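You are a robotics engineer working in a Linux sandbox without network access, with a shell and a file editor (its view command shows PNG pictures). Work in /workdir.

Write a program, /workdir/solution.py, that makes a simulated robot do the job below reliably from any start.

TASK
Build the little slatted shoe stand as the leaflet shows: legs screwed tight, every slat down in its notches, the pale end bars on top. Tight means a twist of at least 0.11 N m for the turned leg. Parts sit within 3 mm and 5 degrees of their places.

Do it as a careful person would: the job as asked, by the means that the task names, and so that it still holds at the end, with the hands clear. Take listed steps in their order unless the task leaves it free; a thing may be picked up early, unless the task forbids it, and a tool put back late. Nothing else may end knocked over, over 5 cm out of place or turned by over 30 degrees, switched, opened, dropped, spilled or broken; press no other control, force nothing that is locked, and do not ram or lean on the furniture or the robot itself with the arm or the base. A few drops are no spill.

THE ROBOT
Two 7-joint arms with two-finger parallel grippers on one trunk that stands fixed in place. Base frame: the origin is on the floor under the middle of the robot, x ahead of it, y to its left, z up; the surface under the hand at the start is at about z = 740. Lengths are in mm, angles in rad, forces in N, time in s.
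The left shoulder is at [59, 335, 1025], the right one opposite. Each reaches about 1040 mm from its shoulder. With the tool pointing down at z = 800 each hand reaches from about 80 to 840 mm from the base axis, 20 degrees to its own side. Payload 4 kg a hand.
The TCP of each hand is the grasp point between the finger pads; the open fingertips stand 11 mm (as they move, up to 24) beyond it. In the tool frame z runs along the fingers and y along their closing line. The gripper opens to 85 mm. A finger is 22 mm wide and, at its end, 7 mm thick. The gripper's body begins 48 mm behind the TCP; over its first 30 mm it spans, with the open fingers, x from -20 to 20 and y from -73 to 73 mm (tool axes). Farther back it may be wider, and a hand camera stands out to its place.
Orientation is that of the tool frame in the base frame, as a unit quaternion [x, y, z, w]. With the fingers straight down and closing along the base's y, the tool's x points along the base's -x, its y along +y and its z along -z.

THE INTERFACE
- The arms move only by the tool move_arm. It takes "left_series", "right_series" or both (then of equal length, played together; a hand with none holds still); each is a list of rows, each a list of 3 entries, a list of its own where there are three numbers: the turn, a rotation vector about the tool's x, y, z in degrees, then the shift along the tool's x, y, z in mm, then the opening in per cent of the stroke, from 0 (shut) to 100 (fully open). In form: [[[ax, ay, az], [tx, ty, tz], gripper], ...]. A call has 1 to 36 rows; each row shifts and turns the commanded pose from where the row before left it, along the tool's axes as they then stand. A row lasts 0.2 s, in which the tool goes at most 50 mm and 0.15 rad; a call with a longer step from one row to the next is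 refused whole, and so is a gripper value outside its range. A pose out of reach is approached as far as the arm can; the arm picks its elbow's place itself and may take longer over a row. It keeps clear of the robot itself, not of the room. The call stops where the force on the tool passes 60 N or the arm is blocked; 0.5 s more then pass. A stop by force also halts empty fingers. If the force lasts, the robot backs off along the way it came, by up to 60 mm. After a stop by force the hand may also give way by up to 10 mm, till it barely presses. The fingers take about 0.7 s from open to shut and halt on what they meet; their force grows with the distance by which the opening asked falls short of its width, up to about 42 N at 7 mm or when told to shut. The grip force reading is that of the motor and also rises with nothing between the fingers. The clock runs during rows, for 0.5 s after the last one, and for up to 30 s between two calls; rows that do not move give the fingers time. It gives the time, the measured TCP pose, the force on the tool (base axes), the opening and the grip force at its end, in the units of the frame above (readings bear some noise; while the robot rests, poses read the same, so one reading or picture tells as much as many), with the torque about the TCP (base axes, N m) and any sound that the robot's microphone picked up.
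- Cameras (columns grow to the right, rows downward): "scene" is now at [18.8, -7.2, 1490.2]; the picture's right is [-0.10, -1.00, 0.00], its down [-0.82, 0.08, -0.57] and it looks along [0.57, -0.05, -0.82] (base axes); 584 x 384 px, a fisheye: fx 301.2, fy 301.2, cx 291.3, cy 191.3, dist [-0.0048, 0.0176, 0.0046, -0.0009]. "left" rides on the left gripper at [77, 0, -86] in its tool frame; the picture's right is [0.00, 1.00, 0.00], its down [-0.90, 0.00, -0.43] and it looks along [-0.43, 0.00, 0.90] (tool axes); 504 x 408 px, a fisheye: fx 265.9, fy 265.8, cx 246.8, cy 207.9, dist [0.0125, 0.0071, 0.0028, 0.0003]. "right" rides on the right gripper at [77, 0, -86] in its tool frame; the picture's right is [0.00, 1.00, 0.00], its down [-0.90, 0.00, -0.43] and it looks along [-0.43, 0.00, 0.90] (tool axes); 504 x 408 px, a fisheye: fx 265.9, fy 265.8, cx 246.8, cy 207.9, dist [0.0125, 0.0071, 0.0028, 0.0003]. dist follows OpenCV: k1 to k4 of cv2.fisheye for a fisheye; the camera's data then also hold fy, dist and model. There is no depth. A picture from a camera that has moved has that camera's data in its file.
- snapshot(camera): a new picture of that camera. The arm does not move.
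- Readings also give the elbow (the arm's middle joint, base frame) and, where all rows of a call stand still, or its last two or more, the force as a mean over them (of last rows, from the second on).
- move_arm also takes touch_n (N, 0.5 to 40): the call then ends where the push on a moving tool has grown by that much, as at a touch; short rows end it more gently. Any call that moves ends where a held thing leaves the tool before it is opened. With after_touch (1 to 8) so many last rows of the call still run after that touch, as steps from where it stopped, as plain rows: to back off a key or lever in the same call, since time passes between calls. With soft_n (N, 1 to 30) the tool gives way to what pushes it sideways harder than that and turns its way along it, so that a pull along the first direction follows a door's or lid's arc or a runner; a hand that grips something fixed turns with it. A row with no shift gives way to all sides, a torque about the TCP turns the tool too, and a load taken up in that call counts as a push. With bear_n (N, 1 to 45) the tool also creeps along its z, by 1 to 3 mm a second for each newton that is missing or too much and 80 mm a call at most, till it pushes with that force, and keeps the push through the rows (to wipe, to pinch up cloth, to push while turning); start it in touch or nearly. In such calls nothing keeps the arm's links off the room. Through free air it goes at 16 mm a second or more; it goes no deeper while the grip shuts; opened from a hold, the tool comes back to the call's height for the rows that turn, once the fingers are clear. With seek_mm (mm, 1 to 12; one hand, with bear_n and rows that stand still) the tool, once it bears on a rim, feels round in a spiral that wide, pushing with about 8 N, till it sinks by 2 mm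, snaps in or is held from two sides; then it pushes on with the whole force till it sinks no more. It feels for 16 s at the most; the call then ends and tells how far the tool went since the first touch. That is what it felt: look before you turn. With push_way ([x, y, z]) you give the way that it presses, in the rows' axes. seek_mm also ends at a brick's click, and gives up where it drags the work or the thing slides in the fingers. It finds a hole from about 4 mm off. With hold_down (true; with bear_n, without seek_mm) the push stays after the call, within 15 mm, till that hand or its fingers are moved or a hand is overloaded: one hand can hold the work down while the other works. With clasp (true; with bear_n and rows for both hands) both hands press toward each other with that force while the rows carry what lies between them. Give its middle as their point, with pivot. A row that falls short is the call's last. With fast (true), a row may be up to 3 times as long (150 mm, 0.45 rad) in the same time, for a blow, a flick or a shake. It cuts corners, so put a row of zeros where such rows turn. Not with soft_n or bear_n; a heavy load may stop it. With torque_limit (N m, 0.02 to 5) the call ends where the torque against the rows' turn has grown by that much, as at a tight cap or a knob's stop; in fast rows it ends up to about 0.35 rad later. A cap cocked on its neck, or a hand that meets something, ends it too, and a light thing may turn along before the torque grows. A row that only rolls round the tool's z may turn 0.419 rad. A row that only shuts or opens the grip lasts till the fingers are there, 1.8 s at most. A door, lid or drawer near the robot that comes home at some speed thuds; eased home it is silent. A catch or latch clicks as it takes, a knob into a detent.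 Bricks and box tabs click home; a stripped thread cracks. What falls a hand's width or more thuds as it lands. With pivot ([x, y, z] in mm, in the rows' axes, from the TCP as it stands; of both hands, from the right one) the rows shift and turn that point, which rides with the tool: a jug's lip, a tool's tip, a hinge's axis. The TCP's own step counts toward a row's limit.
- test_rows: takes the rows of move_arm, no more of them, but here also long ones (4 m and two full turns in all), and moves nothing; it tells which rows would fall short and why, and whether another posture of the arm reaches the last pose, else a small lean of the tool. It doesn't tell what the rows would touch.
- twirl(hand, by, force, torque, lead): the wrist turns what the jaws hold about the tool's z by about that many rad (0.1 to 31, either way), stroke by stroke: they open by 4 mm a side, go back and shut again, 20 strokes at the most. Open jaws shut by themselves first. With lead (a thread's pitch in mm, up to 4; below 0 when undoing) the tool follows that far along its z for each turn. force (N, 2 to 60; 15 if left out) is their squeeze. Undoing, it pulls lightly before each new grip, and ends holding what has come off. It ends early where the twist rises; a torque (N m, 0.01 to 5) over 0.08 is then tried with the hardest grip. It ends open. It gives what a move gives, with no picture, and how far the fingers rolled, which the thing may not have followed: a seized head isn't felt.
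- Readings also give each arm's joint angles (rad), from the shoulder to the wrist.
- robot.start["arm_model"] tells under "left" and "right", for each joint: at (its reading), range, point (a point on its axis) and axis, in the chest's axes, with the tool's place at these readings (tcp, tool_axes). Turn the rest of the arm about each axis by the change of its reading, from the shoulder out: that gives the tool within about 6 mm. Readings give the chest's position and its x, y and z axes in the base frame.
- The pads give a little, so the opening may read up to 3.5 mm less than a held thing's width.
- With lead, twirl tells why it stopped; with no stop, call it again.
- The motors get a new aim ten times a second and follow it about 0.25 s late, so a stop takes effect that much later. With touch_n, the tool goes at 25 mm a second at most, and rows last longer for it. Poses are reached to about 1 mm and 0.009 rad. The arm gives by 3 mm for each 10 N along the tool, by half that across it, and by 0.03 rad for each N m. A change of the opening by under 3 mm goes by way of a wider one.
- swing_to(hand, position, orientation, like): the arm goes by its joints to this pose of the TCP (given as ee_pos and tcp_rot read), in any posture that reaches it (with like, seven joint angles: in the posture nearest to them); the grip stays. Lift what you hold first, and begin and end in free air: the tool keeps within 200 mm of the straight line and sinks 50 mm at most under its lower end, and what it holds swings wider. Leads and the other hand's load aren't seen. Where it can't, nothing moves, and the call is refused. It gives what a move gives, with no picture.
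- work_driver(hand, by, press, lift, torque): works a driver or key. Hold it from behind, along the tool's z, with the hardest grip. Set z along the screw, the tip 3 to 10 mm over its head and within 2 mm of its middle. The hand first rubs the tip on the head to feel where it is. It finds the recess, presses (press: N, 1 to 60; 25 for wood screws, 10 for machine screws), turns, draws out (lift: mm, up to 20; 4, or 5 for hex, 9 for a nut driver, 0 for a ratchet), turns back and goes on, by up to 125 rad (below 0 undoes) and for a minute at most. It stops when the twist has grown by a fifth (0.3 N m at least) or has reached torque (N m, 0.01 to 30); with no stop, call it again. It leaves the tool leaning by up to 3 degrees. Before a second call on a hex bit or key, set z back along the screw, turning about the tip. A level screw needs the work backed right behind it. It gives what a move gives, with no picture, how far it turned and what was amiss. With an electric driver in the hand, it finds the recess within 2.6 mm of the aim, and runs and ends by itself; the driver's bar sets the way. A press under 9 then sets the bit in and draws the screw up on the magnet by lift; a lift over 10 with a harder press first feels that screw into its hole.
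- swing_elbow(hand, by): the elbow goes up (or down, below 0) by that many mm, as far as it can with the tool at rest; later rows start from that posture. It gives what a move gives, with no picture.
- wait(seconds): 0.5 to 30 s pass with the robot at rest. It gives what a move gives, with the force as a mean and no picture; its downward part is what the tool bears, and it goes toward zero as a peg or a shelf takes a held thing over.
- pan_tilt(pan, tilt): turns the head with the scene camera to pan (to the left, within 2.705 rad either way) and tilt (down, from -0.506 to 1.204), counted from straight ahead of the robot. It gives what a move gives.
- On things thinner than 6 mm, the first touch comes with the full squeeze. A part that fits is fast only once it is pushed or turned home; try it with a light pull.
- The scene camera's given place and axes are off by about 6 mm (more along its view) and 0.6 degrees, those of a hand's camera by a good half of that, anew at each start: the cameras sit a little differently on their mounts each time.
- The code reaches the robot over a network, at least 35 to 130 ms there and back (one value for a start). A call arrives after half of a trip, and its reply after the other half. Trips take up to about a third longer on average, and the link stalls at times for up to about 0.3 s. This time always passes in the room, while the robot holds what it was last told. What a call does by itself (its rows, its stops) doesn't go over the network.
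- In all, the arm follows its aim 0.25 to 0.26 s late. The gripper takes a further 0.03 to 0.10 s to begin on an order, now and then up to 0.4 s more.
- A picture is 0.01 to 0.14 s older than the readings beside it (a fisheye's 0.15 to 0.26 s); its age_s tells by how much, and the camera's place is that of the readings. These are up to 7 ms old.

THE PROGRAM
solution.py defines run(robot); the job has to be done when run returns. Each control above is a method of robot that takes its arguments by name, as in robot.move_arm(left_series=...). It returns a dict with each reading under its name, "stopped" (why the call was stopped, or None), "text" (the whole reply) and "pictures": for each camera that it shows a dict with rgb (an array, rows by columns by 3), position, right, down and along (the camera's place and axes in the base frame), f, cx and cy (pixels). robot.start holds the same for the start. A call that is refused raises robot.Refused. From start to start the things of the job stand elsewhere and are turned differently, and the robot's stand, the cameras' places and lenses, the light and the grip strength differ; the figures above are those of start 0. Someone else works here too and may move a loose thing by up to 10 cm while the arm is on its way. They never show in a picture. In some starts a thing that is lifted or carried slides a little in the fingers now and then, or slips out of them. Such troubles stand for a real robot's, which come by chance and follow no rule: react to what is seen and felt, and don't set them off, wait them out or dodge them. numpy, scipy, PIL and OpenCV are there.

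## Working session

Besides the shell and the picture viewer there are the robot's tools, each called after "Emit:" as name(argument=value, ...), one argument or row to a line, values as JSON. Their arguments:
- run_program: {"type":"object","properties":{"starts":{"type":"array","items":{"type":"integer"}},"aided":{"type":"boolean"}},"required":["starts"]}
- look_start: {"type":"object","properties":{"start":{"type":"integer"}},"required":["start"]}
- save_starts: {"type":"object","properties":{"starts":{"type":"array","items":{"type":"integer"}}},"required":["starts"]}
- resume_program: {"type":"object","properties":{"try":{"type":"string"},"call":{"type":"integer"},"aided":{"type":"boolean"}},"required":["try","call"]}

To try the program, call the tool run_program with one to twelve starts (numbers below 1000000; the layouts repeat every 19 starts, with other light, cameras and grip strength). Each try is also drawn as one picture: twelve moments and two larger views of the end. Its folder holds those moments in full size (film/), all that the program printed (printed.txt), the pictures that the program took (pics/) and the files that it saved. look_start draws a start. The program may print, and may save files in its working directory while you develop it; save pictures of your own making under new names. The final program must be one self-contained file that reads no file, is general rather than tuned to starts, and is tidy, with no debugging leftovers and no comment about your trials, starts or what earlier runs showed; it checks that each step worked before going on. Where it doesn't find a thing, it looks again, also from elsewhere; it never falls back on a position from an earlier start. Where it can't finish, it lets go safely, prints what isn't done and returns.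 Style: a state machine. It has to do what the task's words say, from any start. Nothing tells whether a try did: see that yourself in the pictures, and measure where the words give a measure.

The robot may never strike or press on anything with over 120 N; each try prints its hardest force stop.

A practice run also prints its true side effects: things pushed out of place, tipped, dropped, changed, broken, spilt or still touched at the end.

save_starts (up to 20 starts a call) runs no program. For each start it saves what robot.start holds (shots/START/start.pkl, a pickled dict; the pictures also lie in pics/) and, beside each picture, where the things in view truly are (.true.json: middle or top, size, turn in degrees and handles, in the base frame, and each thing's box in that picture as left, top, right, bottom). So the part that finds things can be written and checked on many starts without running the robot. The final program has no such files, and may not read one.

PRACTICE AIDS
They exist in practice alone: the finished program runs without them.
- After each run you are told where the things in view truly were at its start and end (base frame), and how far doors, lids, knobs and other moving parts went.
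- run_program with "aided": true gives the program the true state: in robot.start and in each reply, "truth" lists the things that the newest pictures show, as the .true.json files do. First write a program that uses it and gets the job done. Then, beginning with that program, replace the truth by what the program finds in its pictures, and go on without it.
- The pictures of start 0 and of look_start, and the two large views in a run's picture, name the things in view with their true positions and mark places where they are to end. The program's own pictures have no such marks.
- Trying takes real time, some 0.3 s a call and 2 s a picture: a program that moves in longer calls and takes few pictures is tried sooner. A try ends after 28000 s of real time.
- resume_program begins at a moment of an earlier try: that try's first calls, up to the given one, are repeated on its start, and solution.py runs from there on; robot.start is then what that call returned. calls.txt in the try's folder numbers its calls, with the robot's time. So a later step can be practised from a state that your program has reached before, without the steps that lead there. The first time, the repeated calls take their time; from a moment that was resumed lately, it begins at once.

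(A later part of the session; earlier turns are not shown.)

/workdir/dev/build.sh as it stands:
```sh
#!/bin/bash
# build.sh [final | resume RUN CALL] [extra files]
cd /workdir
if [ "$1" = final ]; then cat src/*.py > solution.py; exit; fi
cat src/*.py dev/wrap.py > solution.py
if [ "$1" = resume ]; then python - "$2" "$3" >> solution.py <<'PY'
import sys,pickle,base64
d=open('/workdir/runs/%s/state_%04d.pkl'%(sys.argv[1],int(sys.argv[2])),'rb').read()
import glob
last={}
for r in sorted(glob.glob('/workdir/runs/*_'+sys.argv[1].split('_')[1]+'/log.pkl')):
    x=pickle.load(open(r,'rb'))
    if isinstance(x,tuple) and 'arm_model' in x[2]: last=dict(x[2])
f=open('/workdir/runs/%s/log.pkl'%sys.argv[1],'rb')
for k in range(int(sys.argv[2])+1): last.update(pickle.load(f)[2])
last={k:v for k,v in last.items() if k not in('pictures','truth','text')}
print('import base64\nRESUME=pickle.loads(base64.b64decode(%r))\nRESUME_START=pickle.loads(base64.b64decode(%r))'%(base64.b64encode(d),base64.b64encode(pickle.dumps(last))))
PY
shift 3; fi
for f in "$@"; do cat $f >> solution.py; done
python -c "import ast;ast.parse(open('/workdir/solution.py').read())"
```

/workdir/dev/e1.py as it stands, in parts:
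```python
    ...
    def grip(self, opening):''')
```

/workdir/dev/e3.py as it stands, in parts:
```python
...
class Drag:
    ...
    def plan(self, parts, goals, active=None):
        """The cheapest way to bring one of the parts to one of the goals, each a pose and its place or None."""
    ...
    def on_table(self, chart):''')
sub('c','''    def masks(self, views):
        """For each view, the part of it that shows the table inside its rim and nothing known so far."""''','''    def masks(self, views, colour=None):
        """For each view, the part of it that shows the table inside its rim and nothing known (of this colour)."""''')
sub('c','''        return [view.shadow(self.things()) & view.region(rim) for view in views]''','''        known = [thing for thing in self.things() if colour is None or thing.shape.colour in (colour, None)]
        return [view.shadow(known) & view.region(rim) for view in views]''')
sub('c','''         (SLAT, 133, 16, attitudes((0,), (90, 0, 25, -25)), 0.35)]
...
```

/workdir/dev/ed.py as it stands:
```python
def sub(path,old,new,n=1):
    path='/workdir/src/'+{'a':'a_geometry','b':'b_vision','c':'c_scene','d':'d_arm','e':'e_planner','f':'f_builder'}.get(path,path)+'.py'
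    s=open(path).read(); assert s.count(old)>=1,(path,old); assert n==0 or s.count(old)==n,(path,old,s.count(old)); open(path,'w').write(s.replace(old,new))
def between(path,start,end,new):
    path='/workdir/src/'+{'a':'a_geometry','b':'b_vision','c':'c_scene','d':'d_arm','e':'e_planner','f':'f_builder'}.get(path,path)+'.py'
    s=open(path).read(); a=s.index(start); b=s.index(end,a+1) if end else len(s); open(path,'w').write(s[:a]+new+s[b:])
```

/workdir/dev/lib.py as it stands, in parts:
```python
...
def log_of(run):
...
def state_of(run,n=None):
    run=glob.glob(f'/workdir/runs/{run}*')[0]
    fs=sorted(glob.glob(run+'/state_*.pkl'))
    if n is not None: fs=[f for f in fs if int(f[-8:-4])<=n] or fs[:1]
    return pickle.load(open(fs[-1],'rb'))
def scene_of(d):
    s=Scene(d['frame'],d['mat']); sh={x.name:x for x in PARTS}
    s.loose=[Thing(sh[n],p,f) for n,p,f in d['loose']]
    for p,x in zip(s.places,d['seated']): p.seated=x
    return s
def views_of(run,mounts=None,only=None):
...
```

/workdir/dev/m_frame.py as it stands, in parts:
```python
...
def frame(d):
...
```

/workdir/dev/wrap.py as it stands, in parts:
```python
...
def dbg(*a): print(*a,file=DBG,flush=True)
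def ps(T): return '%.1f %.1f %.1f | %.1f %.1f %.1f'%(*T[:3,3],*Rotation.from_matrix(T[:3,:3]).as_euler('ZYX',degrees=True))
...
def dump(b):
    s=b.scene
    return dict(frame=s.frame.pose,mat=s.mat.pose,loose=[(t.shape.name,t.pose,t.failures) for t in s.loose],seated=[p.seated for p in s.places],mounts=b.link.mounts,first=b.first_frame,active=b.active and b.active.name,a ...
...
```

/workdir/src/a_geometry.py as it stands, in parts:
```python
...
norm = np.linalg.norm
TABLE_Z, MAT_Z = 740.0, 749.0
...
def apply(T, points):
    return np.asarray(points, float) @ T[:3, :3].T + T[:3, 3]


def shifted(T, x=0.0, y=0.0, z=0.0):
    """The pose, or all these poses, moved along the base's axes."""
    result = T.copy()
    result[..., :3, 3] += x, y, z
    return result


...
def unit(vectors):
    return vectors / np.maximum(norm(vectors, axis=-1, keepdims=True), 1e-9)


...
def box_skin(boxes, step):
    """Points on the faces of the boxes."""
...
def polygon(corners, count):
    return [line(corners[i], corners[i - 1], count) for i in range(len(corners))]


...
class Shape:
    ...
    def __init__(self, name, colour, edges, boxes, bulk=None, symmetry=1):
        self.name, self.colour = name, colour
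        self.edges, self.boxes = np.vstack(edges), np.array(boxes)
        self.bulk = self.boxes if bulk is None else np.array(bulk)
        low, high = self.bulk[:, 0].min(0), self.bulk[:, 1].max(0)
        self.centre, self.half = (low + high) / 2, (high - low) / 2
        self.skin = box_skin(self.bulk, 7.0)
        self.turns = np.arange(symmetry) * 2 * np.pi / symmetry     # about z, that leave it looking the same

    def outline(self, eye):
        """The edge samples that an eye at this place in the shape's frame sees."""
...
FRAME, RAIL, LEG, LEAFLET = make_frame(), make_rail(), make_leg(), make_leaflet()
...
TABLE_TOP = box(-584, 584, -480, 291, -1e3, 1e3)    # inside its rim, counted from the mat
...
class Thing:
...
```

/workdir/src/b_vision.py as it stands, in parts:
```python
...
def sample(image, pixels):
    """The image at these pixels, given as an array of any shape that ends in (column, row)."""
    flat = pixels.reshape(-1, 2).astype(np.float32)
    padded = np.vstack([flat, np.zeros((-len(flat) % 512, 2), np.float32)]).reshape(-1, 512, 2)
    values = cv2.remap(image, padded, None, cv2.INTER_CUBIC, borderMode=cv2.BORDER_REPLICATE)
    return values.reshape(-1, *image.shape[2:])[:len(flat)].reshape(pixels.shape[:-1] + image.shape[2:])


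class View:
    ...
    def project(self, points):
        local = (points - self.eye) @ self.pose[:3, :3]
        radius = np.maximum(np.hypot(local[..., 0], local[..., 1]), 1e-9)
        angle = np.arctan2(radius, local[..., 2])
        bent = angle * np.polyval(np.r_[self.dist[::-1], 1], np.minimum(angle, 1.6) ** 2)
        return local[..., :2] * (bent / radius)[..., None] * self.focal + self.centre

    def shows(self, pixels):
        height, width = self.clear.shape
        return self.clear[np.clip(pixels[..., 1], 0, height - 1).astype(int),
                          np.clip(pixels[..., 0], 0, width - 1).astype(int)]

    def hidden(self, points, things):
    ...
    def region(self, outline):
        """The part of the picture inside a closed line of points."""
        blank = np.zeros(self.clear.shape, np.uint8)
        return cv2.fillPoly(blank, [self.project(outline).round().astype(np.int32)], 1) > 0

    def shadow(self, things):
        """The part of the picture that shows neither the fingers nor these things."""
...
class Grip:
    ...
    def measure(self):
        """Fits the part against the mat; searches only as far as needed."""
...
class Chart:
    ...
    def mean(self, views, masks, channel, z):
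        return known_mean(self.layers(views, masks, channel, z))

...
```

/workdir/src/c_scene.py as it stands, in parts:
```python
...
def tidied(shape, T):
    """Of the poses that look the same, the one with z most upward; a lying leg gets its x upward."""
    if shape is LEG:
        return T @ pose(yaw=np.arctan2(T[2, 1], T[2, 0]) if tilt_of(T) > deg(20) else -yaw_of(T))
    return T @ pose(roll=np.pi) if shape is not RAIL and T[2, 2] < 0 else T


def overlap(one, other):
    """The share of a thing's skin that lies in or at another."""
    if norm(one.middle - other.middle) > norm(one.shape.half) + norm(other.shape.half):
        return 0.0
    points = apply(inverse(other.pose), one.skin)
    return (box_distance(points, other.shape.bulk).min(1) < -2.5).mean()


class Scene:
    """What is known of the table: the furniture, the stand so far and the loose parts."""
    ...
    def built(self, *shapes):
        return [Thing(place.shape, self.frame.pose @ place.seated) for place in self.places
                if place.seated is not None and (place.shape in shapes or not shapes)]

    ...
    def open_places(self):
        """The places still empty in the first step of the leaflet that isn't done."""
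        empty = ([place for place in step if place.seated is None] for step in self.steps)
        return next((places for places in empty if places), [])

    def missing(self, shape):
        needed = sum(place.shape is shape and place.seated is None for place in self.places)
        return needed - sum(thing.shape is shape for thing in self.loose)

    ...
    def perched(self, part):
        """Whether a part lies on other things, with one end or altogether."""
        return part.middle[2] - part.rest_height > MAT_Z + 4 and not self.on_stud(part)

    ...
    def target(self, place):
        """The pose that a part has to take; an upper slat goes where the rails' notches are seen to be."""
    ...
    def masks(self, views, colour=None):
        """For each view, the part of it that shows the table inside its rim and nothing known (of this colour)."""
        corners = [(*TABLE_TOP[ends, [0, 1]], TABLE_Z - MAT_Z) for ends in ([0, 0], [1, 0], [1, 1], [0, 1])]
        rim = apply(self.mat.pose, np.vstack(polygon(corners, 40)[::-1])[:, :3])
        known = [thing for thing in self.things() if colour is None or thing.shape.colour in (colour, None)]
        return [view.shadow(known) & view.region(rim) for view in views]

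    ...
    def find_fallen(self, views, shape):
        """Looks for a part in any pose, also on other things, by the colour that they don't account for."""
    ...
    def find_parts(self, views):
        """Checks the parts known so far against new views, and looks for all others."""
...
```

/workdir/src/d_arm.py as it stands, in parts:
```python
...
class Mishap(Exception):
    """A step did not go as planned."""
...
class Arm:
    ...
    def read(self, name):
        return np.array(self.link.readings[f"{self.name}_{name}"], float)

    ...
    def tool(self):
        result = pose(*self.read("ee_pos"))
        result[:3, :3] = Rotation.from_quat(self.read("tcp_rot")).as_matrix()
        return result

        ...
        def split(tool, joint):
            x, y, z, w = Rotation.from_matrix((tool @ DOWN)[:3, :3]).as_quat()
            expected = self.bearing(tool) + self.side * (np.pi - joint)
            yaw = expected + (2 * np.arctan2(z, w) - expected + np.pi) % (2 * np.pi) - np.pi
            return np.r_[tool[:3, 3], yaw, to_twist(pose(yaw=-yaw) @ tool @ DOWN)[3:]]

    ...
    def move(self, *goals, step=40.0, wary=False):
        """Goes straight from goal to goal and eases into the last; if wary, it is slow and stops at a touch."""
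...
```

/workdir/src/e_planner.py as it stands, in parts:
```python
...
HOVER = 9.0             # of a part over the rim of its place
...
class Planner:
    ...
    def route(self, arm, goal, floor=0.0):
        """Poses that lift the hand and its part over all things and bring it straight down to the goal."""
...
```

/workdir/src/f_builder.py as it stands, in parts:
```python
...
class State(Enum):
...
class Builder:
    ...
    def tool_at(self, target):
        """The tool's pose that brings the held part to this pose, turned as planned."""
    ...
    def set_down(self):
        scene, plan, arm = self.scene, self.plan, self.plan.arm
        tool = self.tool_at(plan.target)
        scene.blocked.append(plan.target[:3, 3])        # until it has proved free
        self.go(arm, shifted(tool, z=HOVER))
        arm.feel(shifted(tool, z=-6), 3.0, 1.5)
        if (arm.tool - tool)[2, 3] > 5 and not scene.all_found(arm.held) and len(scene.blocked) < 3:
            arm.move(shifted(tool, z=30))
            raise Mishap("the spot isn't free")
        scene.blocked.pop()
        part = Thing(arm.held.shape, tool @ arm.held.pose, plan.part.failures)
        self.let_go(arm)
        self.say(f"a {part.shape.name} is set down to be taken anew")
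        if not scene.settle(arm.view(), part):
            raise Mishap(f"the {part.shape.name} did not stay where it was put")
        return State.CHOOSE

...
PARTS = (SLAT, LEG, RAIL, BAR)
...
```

View /workdir/runs/016_start7/film.png

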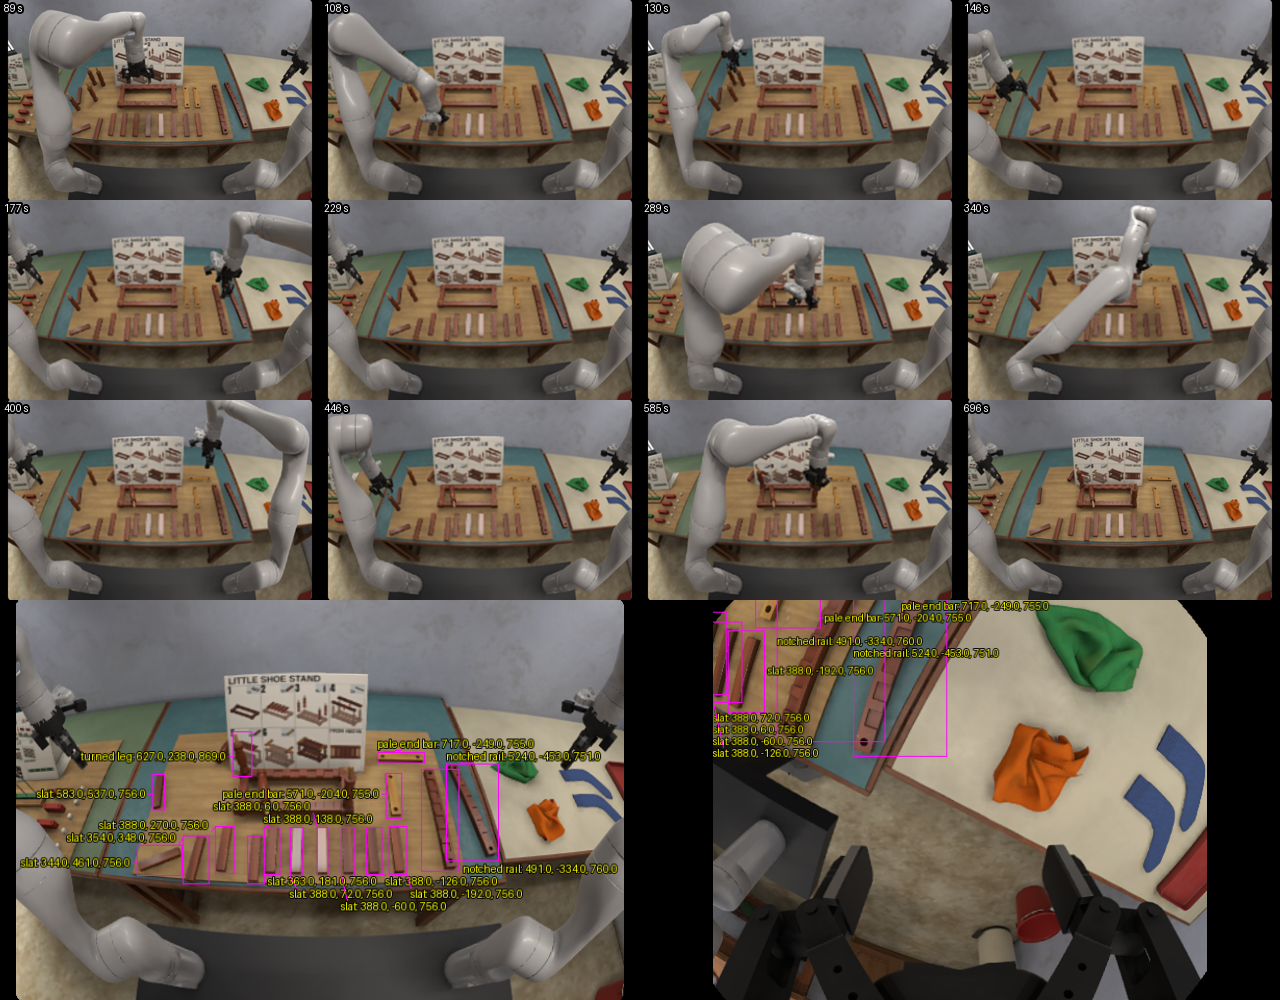

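```bash
cd /workdir/dev; cat > x5.py <<'E'

# ---- forced drops (practice only)
import zlib
P_DROP={'slat':0.4,'leg':0.6,'rail':0.5,'end bar':0.5}; LOW={'slat':0.5,'leg':0.15,'rail':0.3,'end bar':0.4}; LAST='rail'; FIRST=0
MOST_MISHAPS=30
_insert0=Builder.insert
def _insert(self):
    if not hasattr(self,'rng'): self.rng=np.random.default_rng(zlib.crc32(np.array(REC.start['left_ee_pos']).tobytes()+np.array(REC.start['left_ft_force']).tobytes())); self.seen=set()
    scene,arm,place=self.scene,self.plan.arm,self.plan.place
    key=sum(p.seated is not None for p in scene.places)
    if key not in self.seen and key>=FIRST:
        self.seen.add(key)
        if self.rng.random()<P_DROP[place.shape.name]:
            poses=self.planner.route(arm,shifted(self.tool_at(scene.target(place)),z=place.depth+HOVER))
            k=max(int(round(self.rng.uniform(LOW[place.shape.name],1.0)*len(poses))),1)
            arm.move(*poses[:k])
            dbg('>> #%d FORCED'%REC.n,place.name,'%d/%d'%(k,len(poses)),ps(arm.tool@arm.held.pose))
            held,arm.held=arm.held,None
            arm.grip(arm.width+12); arm.move(shifted(arm.aim,z=25)); arm.held=held; arm.grip(0); arm.held=None
            raise Mishap('forced')
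    return _insert0(self)
Builder.insert=_insert
_choose0=Builder.choose
def _choose(self):
    o=self.scene.open_places()
    if o and o[0].shape.name==LAST: return State.FINISH
    return _choose0(self)
Builder.choose=_choose
_ff=Scene.find_fallen
def _find_fallen(self,views,shape):
    pickle.dump(dict(frame=self.frame.pose,mat=self.mat.pose,loose=[(t.shape.name,t.pose,t.failures) for t in self.loose],seated=[p.seated for p in self.places],n=len(views),shape=shape.name),open('fallen_%04d.pkl'%REC.n,'wb'))
    n=len(self.loose); t0=time.time(); _ff(self,views,shape)
    dbg('>> #%d fallen'%REC.n,shape.name,[ps(t.pose) for t in self.loose[n:]],'%.0fs'%(time.time()-t0))
Scene.find_fallen=_find_fallen
E
./build.sh dev/x5.py
```

```text
(no output)
```

Emit:
run_program(
  starts=[3,6,9,14],
  aided=true,
)

```text
start 3: the program ran to its end; ended at 1310 s after 479 calls; force stops 0; side effects: none; picture: runs/017_start3/film.png
truly, at the start (base frame, mm): notched rail middle [491.0, -369.0, 760.0], turned 0.0 degrees; pale end bar middle [571.0, -242.0, 755.0], turned 0.0 degrees; notched rail middle [507.0, -428.0, 760.0], turned -4.0 degrees; pale end bar middle [520.0, -530.0, 746.0], turned -11.0 degrees; slat middle [517.0, 346.0, 756.0], turned 94.0 degrees; slat middle [360.0, 338.0, 756.0], turned -77.0 degrees; slat middle [407.0, 255.0, 756.0], turned -85.0 degrees; slat middle [388.0, 170.0, 756.0], turned -90.0 degrees; slat middle [344.0, 121.0, 756.0], turned 89.0 degrees; slat middle [388.0, 38.0, 756.0], turned -90.0 degrees; slat middle [366.0, -30.0, 756.0], turned -67.0 degrees; slat middle [388.0, -94.0, 756.0], turned -90.0 degrees; slat middle [388.0, -160.0, 756.0], turned -90.0 degrees; slat middle [388.0, -226.0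, 756.0], turned -90.0 degrees; slat middle [388.0, -292.0, 756.0], turned -90.0 degrees; turned leg middle [652.0, 367.0, 828.0], turned 178.0 degrees
truly, at the end (base frame, mm): notched rail middle [491.0, -369.0, 760.0], turned 0.0 degrees; pale end bar middle [571.0, -242.0, 755.0], turned 0.0 degrees; notched rail middle [507.0, -428.0, 760.0], turned -4.0 degrees; pale end bar middle [520.0, -530.0, 746.0], turned -11.0 degrees; slat middle [517.0, 346.0, 756.0], turned 94.0 degrees; slat middle [360.0, 338.0, 756.0], turned -77.0 degrees; slat middle [564.0, 83.0, 789.0], turned -90.0 degrees; slat middle [566.0, -114.0, 802.0], turned 88.0 degrees; slat middle [342.0, -74.0, 756.0], turned 0.0 degrees; slat middle [563.0, 33.0, 789.0], turned -90.0 degrees; slat middle [564.0, -17.0, 789.0], turned -90.0 degrees; slat middle [564.0, -66.0, 789.0], turned -90.0 degrees; slat middle [547.0, -105.0, 781.0], turned 102.0 degrees; slat middle [546.0, -133.0, 787.0], turned -92.0 degrees; slat middle [417.0, -171.0, 756.0], turned 1.0 degrees; turned leg middle [652.0, 367.0, 828.0], turned 178.0 degrees
[   209 s] insert: the slat slipped out of the left hand
[   464 s] insert: the slat slipped out of the right hand
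[   599 s] verify: lower slat 1 doesn't sit in its place
[   808 s] insert: the right hand met something on its way
[   821 s] set_down: the spot isn't free
[   828 s] set_down: the spot isn't free
[  1046 s] insert: the stand isn't where it was
[  1247 s] insert: lower slat 1 doesn't go in
[  1298 s] insert: the slat has slid too far in the fingers
[  1310 s] not done: lower slat 1, leg 1, leg 2, leg 3, leg 4, rail 1, rail 2, up

start 6: the program ran to its end; ended at 1268 s after 474 calls; force stops 0; side effects: none; picture: runs/017_start6/film.png
truly, at the start (base frame, mm): notched rail middle [491.0, -269.0, 760.0], turned 0.0 degrees; pale end bar middle [571.0, -142.0, 755.0], turned 0.0 degrees; notched rail middle [583.0, -332.0, 760.0], turned -5.0 degrees; pale end bar middle [571.0, -204.0, 755.0], turned 0.0 degrees; slat middle [421.0, 444.0, 756.0], turned -9.0 degrees; slat middle [524.0, 364.0, 756.0], turned -167.0 degrees; slat middle [388.0, 336.0, 756.0], turned -90.0 degrees; slat middle [388.0, 270.0, 756.0], turned -90.0 degrees; slat middle [388.0, 204.0, 756.0], turned -90.0 degrees; slat middle [388.0, 138.0, 756.0], turned -90.0 degrees; slat middle [388.0, 72.0, 756.0], turned -90.0 degrees; slat middle [388.0, 6.0, 756.0], turned -90.0 degrees; slat middle [388.0, -60.0, 756.0], turned -90.0 degrees; slat middle [388.0, -126.0, 756.0], turned -90.0 degrees; slat middle [405.0, -179.0, 756.0], turned -96.0 degrees; turned leg middle [557.0, 511.0, 828.0], turned -107.0 degrees
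truly, at the end (base frame, mm): notched rail middle [491.0, -269.0, 760.0], turned 0.0 degrees; pale end bar middle [390.0, 24.0, 755.0], turned 90.0 degrees; notched rail middle [583.0, -332.0, 760.0], turned -5.0 degrees; pale end bar middle [571.0, -204.0, 755.0], turned 0.0 degrees; slat middle [421.0, 444.0, 756.0], turned -9.0 degrees; slat middle [524.0, 364.0, 756.0], turned -167.0 degrees; slat middle [388.0, 336.0, 756.0], turned -90.0 degrees; slat middle [388.0, 270.0, 756.0], turned -90.0 degrees; slat middle [565.0, 184.0, 789.0], turned -91.0 degrees; slat middle [564.0, 134.0, 789.0], turned -91.0 degrees; slat middle [564.0, 84.0, 789.0], turned -91.0 degrees; slat middle [563.0, 35.0, 789.0], turned -91.0 degrees; slat middle [562.0, -16.0, 789.0], turned -91.0 degrees; slat middle [388.0, -126.0, 756.0], turned -90.0 degrees; slat middle [405.0, -179.0, 756.0], turned -96.0 degrees; turned leg middle [505.0, 235.0, 869.0], turned -136.0 degrees
[   135 s] insert: the slat slipped out of the left hand
[   231 s] insert: the slat slipped out of the right hand
[   334 s] insert: the slat slipped out of the left hand
[   655 s] insert: the leg slipped out of the left hand
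[  1268 s] not done: rail 1, rail 2, upper slat 1, upper slat 2, upper slat 3, up

start 9: the program ran to its end; ended at 2232 s after 865 calls; force stops 0; side effects: none; picture: runs/017_start9/film.png
truly, at the start (base frame, mm): notched rail middle [441.0, -369.0, 760.0], turned 0.0 degrees; pale end bar middle [521.0, -242.0, 755.0], turned 0.0 degrees; notched rail middle [476.0, -494.0, 759.0], turned 158.0 degrees; pale end bar middle [521.0, -304.0, 755.0], turned 0.0 degrees; slat middle [321.0, 418.0, 756.0], turned -38.0 degrees; slat middle [452.0, 409.0, 756.0], turned -126.0 degrees; slat middle [350.0, 282.0, 756.0], turned 48.0 degrees; slat middle [338.0, 170.0, 756.0], turned -90.0 degrees; slat middle [338.0, 104.0, 756.0], turned -90.0 degrees; slat middle [338.0, 38.0, 756.0], turned -90.0 degrees; slat middle [338.0, -28.0, 756.0], turned -90.0 degrees; slat middle [338.0, -94.0, 756.0], turned -90.0 degrees; slat middle [338.0, -160.0, 756.0], turned -90.0 degrees; slat middle [338.0, -226.0, 756.0], turned -90.0 degrees; slat middle [300.0, -266.0, 756.0], turned -88.0 degrees; turned leg middle [464.0, 243.0, 828.0], turned -175.0 degrees
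truly, at the end (base frame, mm): notched rail middle [441.0, -369.0, 760.0], turned 0.0 degrees; pale end bar middle [715.0, -318.0, 755.0], turned 0.0 degrees; notched rail middle [476.0, -496.0, 759.0], turned 158.0 degrees; pale end bar middle [521.0, -304.0, 755.0], turned 0.0 degrees; slat middle [321.0, 418.0, 756.0], turned -38.0 degrees; slat middle [452.0, 409.0, 756.0], turned -126.0 degrees; slat middle [518.0, -19.0, 789.0], turned 89.0 degrees; slat middle [519.0, 31.0, 789.0], turned -91.0 degrees; slat middle [518.0, 81.0, 789.0], turned -91.0 degrees; slat middle [516.0, 48.0, 756.0], turned -16.0 degrees; slat middle [517.0, -69.0, 789.0], turned -91.0 degrees; slat middle [341.0, 11.0, 756.0], turned -90.0 degrees; slat middle [517.0, -119.0, 789.0], turned -91.0 degrees; slat middle [338.0, -226.0, 756.0], turned -90.0 degrees; slat middle [300.0, -266.0, 756.0], turned -88.0 degrees; turned leg middle [579.0, 130.0, 869.0], turned -178.0 degrees
[   172 s] insert: the slat slipped out of the left hand
[   278 s] insert: the slat slipped out of the right hand
[   592 s] verify: lower slat 4 doesn't sit in its place
[   853 s] insert: the leg slipped out of the left hand
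[  1078 s] insert: the leg slipped out of the right hand
[  1396 s] insert: the leg has slid too far in the fingers
[  1633 s] insert: the leg slipped out of the left hand
[  1927 s] no leg can be brought to its place
[  2058 s] no leg can be brought to its place
[  2204 s] no leg can be brought to its place
[  2232 s] not done: leg 1, rail 1, rail 2, upper slat 1, upper slat 2, upper sla

start 14: the program ran to its end; ended at 1530 s after 520 calls; force stops 0; side effects: none; picture: runs/017_start14/film.png
truly, at the start (base frame, mm): notched rail middle [567.0, -407.0, 760.0], turned 2.0 degrees; pale end bar middle [571.0, -292.0, 755.0], turned 0.0 degrees; notched rail middle [491.0, -484.0, 760.0], turned 0.0 degrees; pale end bar middle [571.0, -354.0, 755.0], turned 0.0 degrees; slat middle [388.0, 318.0, 756.0], turned -90.0 degrees; slat middle [575.0, 380.0, 756.0], turned -114.0 degrees; slat middle [389.0, 76.0, 756.0], turned -86.0 degrees; slat middle [388.0, 120.0, 756.0], turned -90.0 degrees; slat middle [504.0, 242.0, 756.0], turned -171.0 degrees; slat middle [347.0, -20.0, 756.0], turned -99.0 degrees; slat middle [388.0, -78.0, 756.0], turned -90.0 degrees; slat middle [388.0, -144.0, 756.0], turned -90.0 degrees; slat middle [388.0, -210.0, 756.0], turned -90.0 degrees; slat middle [388.0, -276.0, 756.0], turned -90.0 degrees; slat middle [487.0, -525.0, 756.0], turned 90.0 degrees; turned leg middle [442.0, 387.0, 828.0], turned -91.0 degrees
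truly, at the end (base frame, mm): notched rail middle [567.0, -407.0, 760.0], turned 2.0 degrees; pale end bar middle [392.0, -306.0, 755.0], turned 0.0 degrees; notched rail middle [491.0, -484.0, 760.0], turned 0.0 degrees; pale end bar middle [571.0, -354.0, 755.0], turned 0.0 degrees; slat middle [388.0, 318.0, 756.0], turned -90.0 degrees; slat middle [575.0, 380.0, 756.0], turned -114.0 degrees; slat middle [389.0, 76.0, 756.0], turned -86.0 degrees; slat middle [388.0, 120.0, 756.0], turned -90.0 degrees; slat middle [564.0, 30.0, 803.0], turned 90.0 degrees; slat middle [565.0, -18.0, 789.0], turned -90.0 degrees; slat middle [564.0, -68.0, 789.0], turned -90.0 degrees; slat middle [565.0, -118.0, 789.0], turned -90.0 degrees; slat middle [564.0, -168.0, 789.0], turned -90.0 degrees; slat middle [565.0, 31.0, 789.0], turned -90.0 degrees; slat middle [487.0, -525.0, 756.0], turned 90.0 degrees; turned leg middle [505.0, 82.0, 869.0], turned -143.0 degrees
[   136 s] insert: the slat slipped out of the left hand
[   316 s] insert: the slat slipped out of the right hand
[   621 s] insert: the leg slipped out of the right hand
[   969 s] insert: the leg slipped out of the left hand
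[  1530 s] not done: rail 1, rail 2, upper slat 1, upper slat 2, upper slat 3, up
```

```bash
cd /workdir/dev; for r in 3 6 9 14; do echo "--- $r"; grep -E "^>>" ../runs/017_start$r/debug.txt | grep -vE "slipped|x slat, 4 x leg.*zzz" | sed -e 's/ x slat,/s/; s/ x leg,/l/; s/ x rail,/r/; s/ x end bar/b/; s/is set down to be taken anew/down/' | cut -c4-130 | head -42; done
```

```text
--- 3
#49 loose: 11s 4l 2r 2b
#67 lower slat 4 is in
#85 lower slat 2 is in
#94 FORCED lower slat 1 6/8 534.6 -126.1 828.1 | -0.8 -0.0 0.1
#163 fallen slat ['549.0 -103.9 782.3 | 20.0 18.7 19.6'] 13s
#163 loose: 9s 4l 2r 2b
#181 lower slat 5 is in
#199 lower slat 3 is in
#209 FORCED lower slat 1 6/8 536.0 -137.1 842.2 | -0.9 -0.3 -0.1
#237 loose: 7s 4l 2r 2b
#268 verify: lower slat 1 doesn't sit in its place
#334 fallen slat [] 13s
#334 loose: 6s 4l 2r 2b
#345 insert: the right hand met something on its way
#348 set_down: the spot isn't free
#351 set_down: the spot isn't free
#356 a slat down
#385 insert: the stand isn't where it was
#391 a slat down
#456 insert: lower slat 1 doesn't go in
#462 a slat down
#473 insert: the slat has slid too far in the fingers
#479 not done: lower slat 1, leg 1, leg 2, leg 3, leg 4, rail 1, rail 2, upper slat 1, upper slat 2, upper slat 3, upper slat 4
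--- 6
#49 loose: 11s 4l 2r 2b
#58 FORCED lower slat 5 7/8 566.8 184.2 824.4 | -0.0 0.1 -0.1
#86 loose: 10s 4l 2r 2b
#104 lower slat 2 is in
#113 FORCED lower slat 1 4/8 478.0 -38.9 829.2 | -0.1 0.1 -0.0
#141 loose: 9s 4l 2r 2b
#159 lower slat 4 is in
#168 FORCED lower slat 3 6/8 537.7 78.9 822.7 | 0.0 -0.2 -0.1
#237 fallen slat ['544.4 79.7 780.7 | 178.4 -22.7 0.3', '464.5 -10.5 782.4 | 16.9 -22.9 -7.8'] 12s
#237 loose: 8s 4l 2r 2b
#249 a slat down
#262 a slat down
#281 lower slat 1 is in
#299 lower slat 3 is in
#313 a end bar down
#324 FORCED leg 4 2/8 609.1 398.8 928.1 | 25.2 0.2 0.6
#352 loose: 6s 4l 2r 2b
#377 leg 4 is in
#390 a leg down
#433 leg 3 is in
#453 leg 2 is in
#472 leg 1 is in
#474 not done: rail 1, rail 2, upper slat 1, upper slat 2, upper slat 3, upper slat 4, upper slat 5, upper slat 6, end bar 1, e
--- 9
#49 loose: 11s 4l 2r 2b
#67 lower slat 5 is in
#76 FORCED lower slat 4 6/8 488.6 35.0 823.5 | -0.2 -0.2 0.2
#104 loose: 10s 4l 2r 2b
#122 lower slat 1 is in
#131 FORCED lower slat 2 5/8 457.3 -76.1 823.2 | -0.1 -0.1 -0.0
#200 fallen slat ['503.7 41.2 780.0 | 34.6 21.8 1.4', '497.2 -66.3 779.6 | -1.5 21.5 -1.1'] 12s
#200 loose: 9s 4l 2r 2b
#213 a slat down
#232 lower slat 2 is in
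#274 verify: lower slat 4 doesn't sit in its place
#299 loose: 8s 4l 2r 2b
#348 lower slat 4 is in
#370 lower slat 3 is in
#384 a end bar down
#395 FORCED leg 4 1/7 464.1 242.3 928.8 | 29.9 -0.4 0.8
#423 loose: 6s 4l 2r 2b
#443 leg 4 is in
#456 a leg down
#467 FORCED leg 3 5/8 516.0 -140.4 819.9 | 9.9 0.2 1.0
#536 fallen slat ['514.8 35.1 807.4 | -0.5 -7.6 4.7'] 16s
#536 fallen leg [] 14s
#536 loose: 6s 2l 2r 2b
#549 a slat down
#564 a leg down
#576 insert: the leg has slid too far in the fingers
#581 a leg down
#629 leg 3 is in
#639 FORCED leg 2 5/11 518.5 283.5 796.5 | 16.4 -0.7 0.8
#708 fallen leg [] 11s
#708 loose: 6s 1l 2r 2b
#731 leg 2 is in
#731 no leg can be brought to its place
#797 fallen leg [] 9s
#797 loose: 6s 0l 2r 2b
#797 no leg can be brought to its place
#863 fallen leg [] 11s
#863 loose: 6s 0l 2r 2b
#863 no leg can be brought to its place
#865 not done: leg 1, rail 1, rail 2, upper slat 1, upper slat 2, upper slat 3, upper slat 4, upper slat 5, upper slat 6, end b
--- 14
#49 loose: 11s 4l 2r 2b
#58 FORCED lower slat 2 7/8 565.8 -116.7 813.1 | -0.1 -0.2 0.0
#86 loose: 10s 4l 2r 2b
#104 lower slat 1 is in
#122 lower slat 4 is in
#140 lower slat 3 is in
#149 FORCED lower slat 5 12/13 567.4 31.7 932.5 | 0.0 0.1 0.1
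#177 loose: 7s 4l 2r 2b
#201 lower slat 5 is in
#215 a end bar down
#236 leg 4 is in
#249 a leg down
#260 FORCED leg 3 3/9 492.1 -133.1 817.4 | 21.9 0.3 0.1
#329 loose: 6s 3l 2r 2b
#343 a leg down
#374 leg 3 is in
#384 FORCED leg 2 5/11 468.4 251.9 819.6 | 17.2 0.1 0.2
#453 fallen slat [] 9s
#453 loose: 5s 2l 2r 2b
#472 leg 2 is in
#485 a leg down
#518 leg 1 is in
#520 not done: rail 1, rail 2, upper slat 1, upper slat 2, upper slat 3, upper slat 4, upper slat 5, upper slat 6, end bar 1, e
```

```bash
cd /workdir/dev; cat > cmp.py <<'E'
from lib import *
# cmp.py RUN [calls]: known loose parts against the truth after each survey
def truths(log,a,b):
    seen={}
    for k in range(a,b+1):
        for t in log[k][2].get('truth') or []: seen[(t['name'] if 'name' in t else t.get('what'),tuple(np.round(t['centre'])))]=t
    return list(seen.values())
if __name__=='__main__':
  import re
  for run in sorted(glob.glob('/workdir/runs/%s*'%sys.argv[1])):
    run=run.split('/')[-1]; log=log_of(run); txt=open('/workdir/runs/%s/debug.txt'%run).read()
    for m in list(re.finditer(r'>> #(\d+) loose',txt))[1:]:
        n=int(m.group(1)); d=state_of(run,n); s=scene_of(d); T=truths(log,n-22,n)
        things=s.loose+s.built(); out=[]
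        for t in T:
            dd=min(norm(x.middle-t['centre']) for x in things)
            if dd>3.5: out.append('T %s %s y%.0f z%s'%(list(t.values())[0][-6:],np.round(t['centre']),t['yaw'],t['foot_top_z']))
        for x in s.loose:
            dd=min(norm(x.middle-t['centre']) for t in T)
            if (x.shape is not LEG and dd>3.5) or x.toppled or s.perched(x): out.append('K %s %s d%.0f'%(x.shape.name,ps(x.pose),dd))
        print(run,n,'missing',[s.missing(p) for p in PARTS]); [print('     ',o) for o in out]
E
OMP_NUM_THREADS=1 python cmp.py 017 2>/dev/null | cut -c1-110
```

```text
017_start14 86 missing [0, 0, 0, 0]
017_start14 177 missing [0, 0, 0, 0]
      T slat [568.  33. 791.] y-89 z[782.0, 801.0]
      K slat 572.7 -17.2 756.0 | 2.0 -0.0 0.0 d33
017_start14 329 missing [0, 0, 0, 0]
      T slat [565.  31. 803.] y91 z[796.0, 810.0]
      K leg 468.7 -133.6 763.8 | -178.5 -90.0 180.0 d171
      K slat 288.1 348.2 752.7 | 90.4 0.9 -61.7 d104
017_start14 453 missing [1, 0, 0, 0]
      T slat [565.  31. 803.] y91 z[796.0, 810.0]
017_start3 163 missing [0, 0, 0, 0]
      K slat 549.0 -103.9 782.3 | 20.0 18.7 19.6 d2
017_start3 237 missing [0, 0, 0, 0]
      T slat [ 543. -135.  790.] y-139 z[749.0, 832.0]
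      K slat 547.9 -104.4 781.9 | 19.4 19.2 16.6 d2
      K slat 291.7 -390.7 754.2 | 90.2 0.1 -71.4 d138
017_start3 334 missing [1, 0, 0, 0]
      T slat [ 542. -143.  791.] y-160 z[749.0, 834.0]
      T slat [ 567. -119.  804.] y89 z[787.0, 822.0]
      K slat 548.0 -105.0 780.9 | 19.0 19.3 17.5 d2
      K slat 288.8 -392.8 748.0 | 90.5 0.9 -66.9 d204
017_start6 86 missing [0, 0, 0, 0]
017_start6 141 missing [0, 0, 0, 0]
      T slat [465. -10. 782.] y-76 z[748.0, 817.0]
      K slat 290.6 -314.6 754.9 | 90.2 -0.5 -61.6 d177
017_start6 237 missing [0, 0, 0, 0]
      K slat 544.4 79.7 780.7 | 178.4 -22.7 0.3 d1
      K slat 464.5 -10.5 782.4 | 16.9 -22.9 -7.8 d1
017_start6 352 missing [0, 0, 0, 0]
017_start9 104 missing [0, 0, 0, 0]
      T slat [504.  41. 780.] y-55 z[748.0, 811.0]
      K slat 240.1 -190.7 761.7 | 90.9 1.4 89.9 d96
017_start9 200 missing [0, 0, 0, 0]
      K slat 503.7 41.2 780.0 | 34.6 21.8 1.4 d1
      K slat 497.2 -66.3 779.6 | -1.5 21.5 -1.1 d1
017_start9 299 missing [0, 0, 0, 0]
      T slat [516.  35. 799.] y-92 z[781.0, 817.0]
      T slat [505.  56. 778.] y-28 z[749.0, 807.0]
      K slat 499.3 57.0 756.0 | 55.9 0.0 0.0 d23
      K slat 238.0 -186.7 755.3 | 90.4 0.7 -67.0 d101
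017_start9 423 missing [0, 0, 0, 0]
      T slat [516.  48. 756.] y-16 z[749.0, 763.0]
      T slat [518.  32. 803.] y-90 z[796.0, 810.0]
      K slat 238.1 -186.6 755.4 | 90.2 0.6 -67.2 d101
      K slat 526.0 84.6 756.0 | 73.4 0.0 0.0 d34
017_start9 536 missing [0, 1, 0, 0]
      T slat [519.  36. 803.] y-91 z[796.0, 810.0]
      K slat 514.8 35.1 807.4 | -0.5 -7.6 4.7 d6
017_start9 708 missing [0, 1, 0, 0]
017_start9 797 missing [0, 1, 0, 0]
017_start9 863 missing [0, 1, 0, 0]
```

```bash
cd /workdir/dev; cat > e4.py <<'E'
from ed import *
sub('c','''    def masks(self, views''','''    def testimony(self, views, thing):
        """The shares of the views of a part that show its colour where nothing known could, and another colour."""
        shape, others, rim = thing.shape, self.things(thing), self.rim()
        core = apply(thing.pose, shape.core)
        seen, new, coloured = [], [], []
        for view in views:
            pixels = view.project(core)
            seen.append(view.shows(pixels) & ~view.hidden(core, others))
            behind = view.hidden(core + 400 * unit(core - view.eye), [each for each in others if each.shape.colour == shape.colour])
            new.append(~behind & (sample(view.region(rim).astype(np.float32), pixels) > 0.5))
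            coloured.append(sample(view.maps[shape.colour], pixels) > 0.4)
        seen, new, coloured = np.array(seen), np.array(new), np.array(coloured)
        return (seen & new & coloured).sum() / max(seen.sum(), 1), (seen & ~coloured).sum() / max(seen.sum(), 1)

    def rim(self):
        corners = [(*TABLE_TOP[ends, [0, 1]], TABLE_Z - MAT_Z) for ends in ([0, 0], [1, 0], [1, 1], [0, 1])]
        return apply(self.mat.pose, np.vstack(polygon(corners, 40)[::-1])[:, :3])

    def masks(self, views''')
sub('c','''        corners = [(*TABLE_TOP[ends, [0, 1]], TABLE_Z - MAT_Z) for ends in ([0, 0], [1, 0], [1, 1], [0, 1])]
        rim = apply(self.mat.pose, np.vstack(polygon(corners, 40)[::-1])[:, :3])
        known = [thing for thing in self.things() if colour is None or thing.shape.colour in (colour, None)]
        return [view.shadow(known) & view.region(rim) for view in views]''','''        known = [thing for thing in self.things() if colour is None or thing.shape.colour in (colour, None)]
        return [view.shadow(known) & view.region(self.rim()) for view in views]''')
sub('a','''        self.skin = box_skin(self.bulk, 7.0)
''','''        self.skin = box_skin(self.bulk, 7.0)
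        inner = self.bulk[0].mean(0) + np.array([[-1], [1]]) * (np.ptp(self.bulk[0], axis=0) / 2 - 5)
        self.core = box_skin([inner], 12.0)     # points well inside it
''')
E
python e4.py; cat > t29.py <<'E'
from cmp import *
import re
def surveys(run):
    txt=open('/workdir/runs/%s/debug.txt'%run).read(); a=0; out=[]
    for m in re.finditer(r'== #(\d+) \S+ \S+ survey|>> #(\d+) loose',txt):
        if m.group(1): a=int(m.group(1))
        else: out.append((a,int(m.group(2))))
    return out
def before(run,log,a,b):
    """scene as it was before the survey, with the stand as found after it"""
    d=state_of(run,b); s=scene_of(d)
    if a==0: s.loose=[]
    else:
        old=scene_of(state_of(run,a)); s.loose=[t for t in s.loose if any(o.shape is t.shape and norm(o.middle-t.middle)<3 for o in old.loose) and (t.shape is LEG or min(norm(t.middle-x['centre']) for x in truths(log,b-22,b))<4)]
    vs=views_of(run,d['mounts'],range(a+1,b+1))[0]
    return s,[v for v in vs.values() if v.camera!='scene']
if __name__=='__main__':
  for run in sys.argv[1:]:
    log=log_of(run)
    for a,b in surveys(run):
        s,views=before(run,log,a,b); T=truths(log,b-22,b)
        def adopt(views,shape,guesses,freedom):
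            thing=Thing(shape,guesses[0])
            if any(overlap(thing,o)>0.15 for o in s.things()): return
            f=s.measure(views,thing,guesses,freedom); thing.pose=tidied(shape,f.pose)
            if f.score<0.45 or f.count<50 or any(overlap(thing,o)>=0.05 for o in s.things()): return
            d=min(norm(thing.middle-t['centre']) for t in T); su,di=s.testimony(views,thing)
            ok=d<4 or (shape is LEG and f.score>0.6)
            print(run,b,len(views),stage,shape.name.replace(' ',''),'T' if d<4 else '?' if shape is LEG else 'G','%.2f %d %.2f %.2f'%(f.score,f.count,su,di),ps(thing.pose),'d%.0f'%d,flush=True)
            if ok and s.missing(shape)>0 and stage=='L' and a==0: s.loose.append(thing)
        s.adopt=adopt; stage='L'; s.find_parts(views)
        stage='F'
        for sh in PARTS:
            if s.missing(sh)>0: s.find_fallen(views,sh)
E
export OMP_NUM_THREADS=1; (timeout 570 python t29.py 017_start3 017_start9 013_start8 013_start11 013_start2 014_start13 > o1.txt 2>e1.txt &); timeout 570 python t29.py 017_start6 017_start14 013_start16 013_start4 013_start5 014_start7 013_start10 013_start12 > o2.txt 2>e2.txt; while pgrep -f t29.py >/dev/null; do sleep 2; done; tail -3 e1.txt e2.txt; cat > t30.py <<'E'
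import numpy as np,collections
R=collections.defaultdict(list)
for l in open('o1.txt').readlines()+open('o2.txt').readlines():
    w=l.split(); R[w[3],w[4],w[5]].append([float(x) for x in w[6:10]])
for k,v in sorted(R.items()):
    v=np.array(v); print(k,len(v),'score',np.percentile(v[:,0],[0,5,50,100]).round(2),'support',np.percentile(v[:,2],[0,5,50,100]).round(2),'dissent',np.percentile(v[:,3],[0,50,95,100]).round(2))
E
python t30.py
```

```text
('F', 'leg', '?') 5 score [0.85 0.86 0.94 0.94] support [0.91 0.91 0.93 0.97] dissent [0.03 0.05 0.06 0.06]
('F', 'leg', 'T') 2 score [0.94 0.94 0.94 0.95] support [0.88 0.88 0.88 0.88] dissent [0.05 0.05 0.05 0.05]
('F', 'slat', 'G') 20 score [0.45 0.45 0.52 0.77] support [0.14 0.34 0.72 1.  ] dissent [0.   0.01 0.12 0.28]
('F', 'slat', 'T') 20 score [0.65 0.71 0.82 0.97] support [0.11 0.5  0.79 1.  ] dissent [0.   0.   0.   0.01]
('L', 'endbar', 'T') 20 score [0.93 0.93 0.94 0.98] support [0.   0.   0.96 0.99] dissent [0.   0.02 0.07 0.09]
('L', 'leg', '?') 33 score [0.85 0.88 0.92 0.97] support [0.61 0.72 0.89 0.97] dissent [0.02 0.05 0.08 0.1 ]
('L', 'leg', 'T') 11 score [0.84 0.85 0.93 0.96] support [0.85 0.85 0.88 0.96] dissent [0.04 0.05 0.08 0.08]
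('L', 'rail', 'T') 20 score [0.85 0.87 0.92 0.96] support [0.99 0.99 1.   1.  ] dissent [0. 0. 0. 0.]
('L', 'slat', 'G') 50 score [0.45 0.46 0.52 0.79] support [0.05 0.17 0.34 0.95] dissent [0.   0.11 0.24 0.33]
('L', 'slat', 'T') 120 score [0.71 0.8  0.92 0.99] support [0.9  0.98 1.   1.  ] dissent [0. 0. 0. 0.]tail: option used in invalid context -- 3
```

```bash
cd /workdir/dev; cat o1.txt o2.txt | awk '($6=="G" && $7>0.56) || ($4=="F" && $6=="T") || ($6=="T" && $7<0.8) || ($5=="endbar" && $9<0.5)' | cut -c1-120 | head -60; grep -c . e1.txt e2.txt; grep -v -i gimbal e1.txt e2.txt | tail -n 3
```

```text
017_start3 49 22 L endbar T 0.96 396 0.00 0.00 572.5 -242.0 755.5 | 0.3 -0.0 -0.0 d2
017_start3 163 32 L slat G 0.57 316 0.27 0.13 288.2 -442.9 748.5 | 88.3 -3.2 -70.8 d181
017_start3 163 32 F slat T 0.87 274 0.67 0.00 548.2 -104.2 782.3 | 20.0 20.8 19.2 d2
017_start3 163 32 F slat G 0.68 245 0.67 0.00 553.4 -102.5 779.1 | -160.0 -16.0 -19.0 d7
017_start3 237 12 L slat G 0.58 369 0.35 0.11 288.1 -299.0 746.4 | 90.4 0.0 -63.6 d101
017_start3 237 12 L slat G 0.62 374 0.33 0.08 288.8 -389.8 747.2 | 90.2 0.4 -64.0 d140
017_start3 237 12 F slat T 0.81 331 0.52 0.00 543.8 -136.6 790.1 | -165.1 -25.5 -78.3 d2
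017_start9 104 12 L slat G 0.57 119 0.86 0.14 517.0 60.7 756.0 | 20.7 -0.0 -0.0 d34
017_start9 104 12 L slat G 0.63 284 0.36 0.07 235.7 -348.7 744.4 | 90.2 0.2 -61.1 d105
017_start9 104 12 L slat G 0.57 306 0.19 0.06 237.8 -191.4 755.2 | 90.4 0.9 -66.8 d97
017_start9 104 12 F slat T 0.82 296 0.79 0.00 504.3 40.8 779.7 | -145.1 -21.7 -0.3 d0
017_start9 104 12 F slat T 0.81 297 0.79 0.00 504.3 40.8 779.7 | 34.9 21.7 0.2 d0
017_start9 200 32 F slat T 0.85 304 0.77 0.00 503.7 41.2 779.8 | -145.4 -21.8 -0.5 d1
017_start9 200 32 F slat T 0.81 307 0.69 0.00 497.2 -66.4 779.6 | -1.4 21.5 -1.4 d2
017_start9 200 32 F slat T 0.81 250 0.76 0.00 504.1 41.4 779.3 | -145.4 -20.7 -3.4 d1
017_start9 299 12 L slat G 0.58 109 0.95 0.05 499.4 57.0 756.0 | 55.9 0.0 0.0 d23
017_start9 299 12 L slat G 0.58 109 0.95 0.05 499.4 57.0 756.0 | 55.9 0.0 0.0 d23
017_start9 299 12 L slat G 0.67 345 0.34 0.07 235.8 -353.8 744.9 | 90.3 0.3 -62.5 d109
017_start9 299 12 F slat G 0.61 288 0.86 0.01 499.5 46.8 779.6 | 36.6 41.7 -33.7 d11
017_start9 299 12 F slat T 0.71 239 0.98 0.00 505.4 55.8 777.9 | 61.7 19.9 1.1 d0
017_start9 423 12 L slat G 0.57 101 0.86 0.14 526.1 84.7 756.0 | 73.4 0.0 0.0 d34
017_start9 423 12 L slat G 0.69 293 0.29 0.07 235.8 -350.3 744.9 | 90.1 -0.0 -61.1 d107
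017_start9 423 12 L slat G 0.60 306 0.20 0.06 238.2 -190.3 755.5 | 90.2 0.4 -67.2 d98
017_start9 423 12 F slat T 0.77 101 0.99 0.01 515.0 47.0 756.0 | -106.3 -0.0 -0.0 d1
017_start9 423 12 F slat G 0.63 82 1.00 0.00 519.3 61.0 756.0 | 74.1 -0.0 0.0 d13
017_start9 536 32 L slat T 0.75 139 1.00 0.00 515.6 46.4 756.0 | 74.4 -0.0 -0.1 d2
017_start9 536 32 L slat T 0.71 119 1.00 0.00 515.5 46.6 756.0 | 74.3 -0.0 -0.0 d1
017_start9 536 32 L slat G 0.57 375 0.35 0.15 237.0 376.9 748.5 | 92.0 3.7 -63.1 d94
017_start9 536 32 F slat T 0.75 139 1.00 0.00 515.6 46.4 756.0 | 74.4 -0.0 0.0 d2
017_start9 536 32 F slat T 0.65 296 0.11 0.00 516.6 35.2 805.1 | 179.2 2.6 -3.7 d3
013_start8 49 22 L endbar T 0.93 376 0.00 0.00 670.5 -354.8 755.5 | 179.9 -0.0 0.0 d1
013_start8 201 12 F slat T 0.97 359 1.00 0.00 493.2 -138.2 756.0 | -4.8 0.0 -0.0 d1
017_start6 141 12 L slat G 0.57 359 0.27 0.08 289.9 -314.8 754.7 | 89.3 -2.5 -61.2 d178
017_start6 141 12 L slat G 0.79 78 0.09 0.00 876.5 -484.7 763.3 | 2.0 -1.4 49.0 d331
017_start6 141 12 L slat G 0.60 323 0.40 0.09 290.7 -150.8 756.6 | 91.1 0.7 -63.9 d100
017_start6 141 12 F slat T 0.89 362 0.76 0.00 465.6 -10.2 783.0 | -162.7 23.7 6.7 d1
017_start6 237 32 F slat T 0.82 351 0.67 0.00 544.4 79.6 780.8 | -1.4 22.8 -0.5 d1
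017_start6 237 32 F slat T 0.90 353 0.75 0.00 464.5 -10.5 782.4 | -163.1 23.0 7.7 d1
017_start14 177 12 L slat G 0.58 360 0.39 0.12 284.3 -334.0 745.4 | 90.3 0.7 -63.2 d256
017_start14 177 12 F slat G 0.66 352 0.53 0.00 558.6 32.4 791.6 | -178.6 -0.2 -12.6 d9
017_start14 453 32 L slat G 0.59 375 0.33 0.17 287.5 328.6 751.7 | 90.6 1.1 -62.7 d101
017_start14 453 32 F leg T 0.95 361 0.88 0.05 467.6 251.5 749.0 | -0.0 0.0 -0.0 d1
017_start14 453 32 F leg T 0.94 361 0.88 0.05 467.6 251.5 749.0 | -0.0 0.0 -0.0 d1
013_start16 101 12 F slat T 0.94 317 1.00 0.00 518.1 -200.8 756.0 | -0.7 0.0 -0.0 d1
013_start16 101 12 F slat G 0.77 330 0.95 0.05 510.9 -200.7 756.0 | 179.3 -0.0 0.0 d8
013_start5 49 22 L slat T 0.77 355 1.00 0.00 387.2 171.8 756.0 | -0.0 0.0 -0.0 d2
013_start5 80 12 L slat T 0.79 350 1.00 0.00 405.0 128.7 756.0 | 179.4 0.0 0.0 d1
013_start5 80 12 L slat T 0.79 350 1.00 0.00 405.0 128.7 756.0 | -0.6 -0.0 -0.0 d1
013_start5 80 12 F slat T 0.79 350 1.00 0.00 405.0 128.7 756.0 | 179.4 0.0 0.0 d1
013_start5 80 12 F slat T 0.77 293 1.00 0.00 404.8 127.8 756.0 | -1.3 0.0 0.0 d1
013_start5 482 12 F slat T 0.94 321 1.00 0.00 412.9 -75.2 756.0 | -102.5 0.0 -0.0 d1
013_start5 482 12 F slat T 0.94 321 1.00 0.00 412.9 -75.2 756.0 | -102.5 0.0 -0.0 d1
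e1.txt:0
e2.txt:0
```

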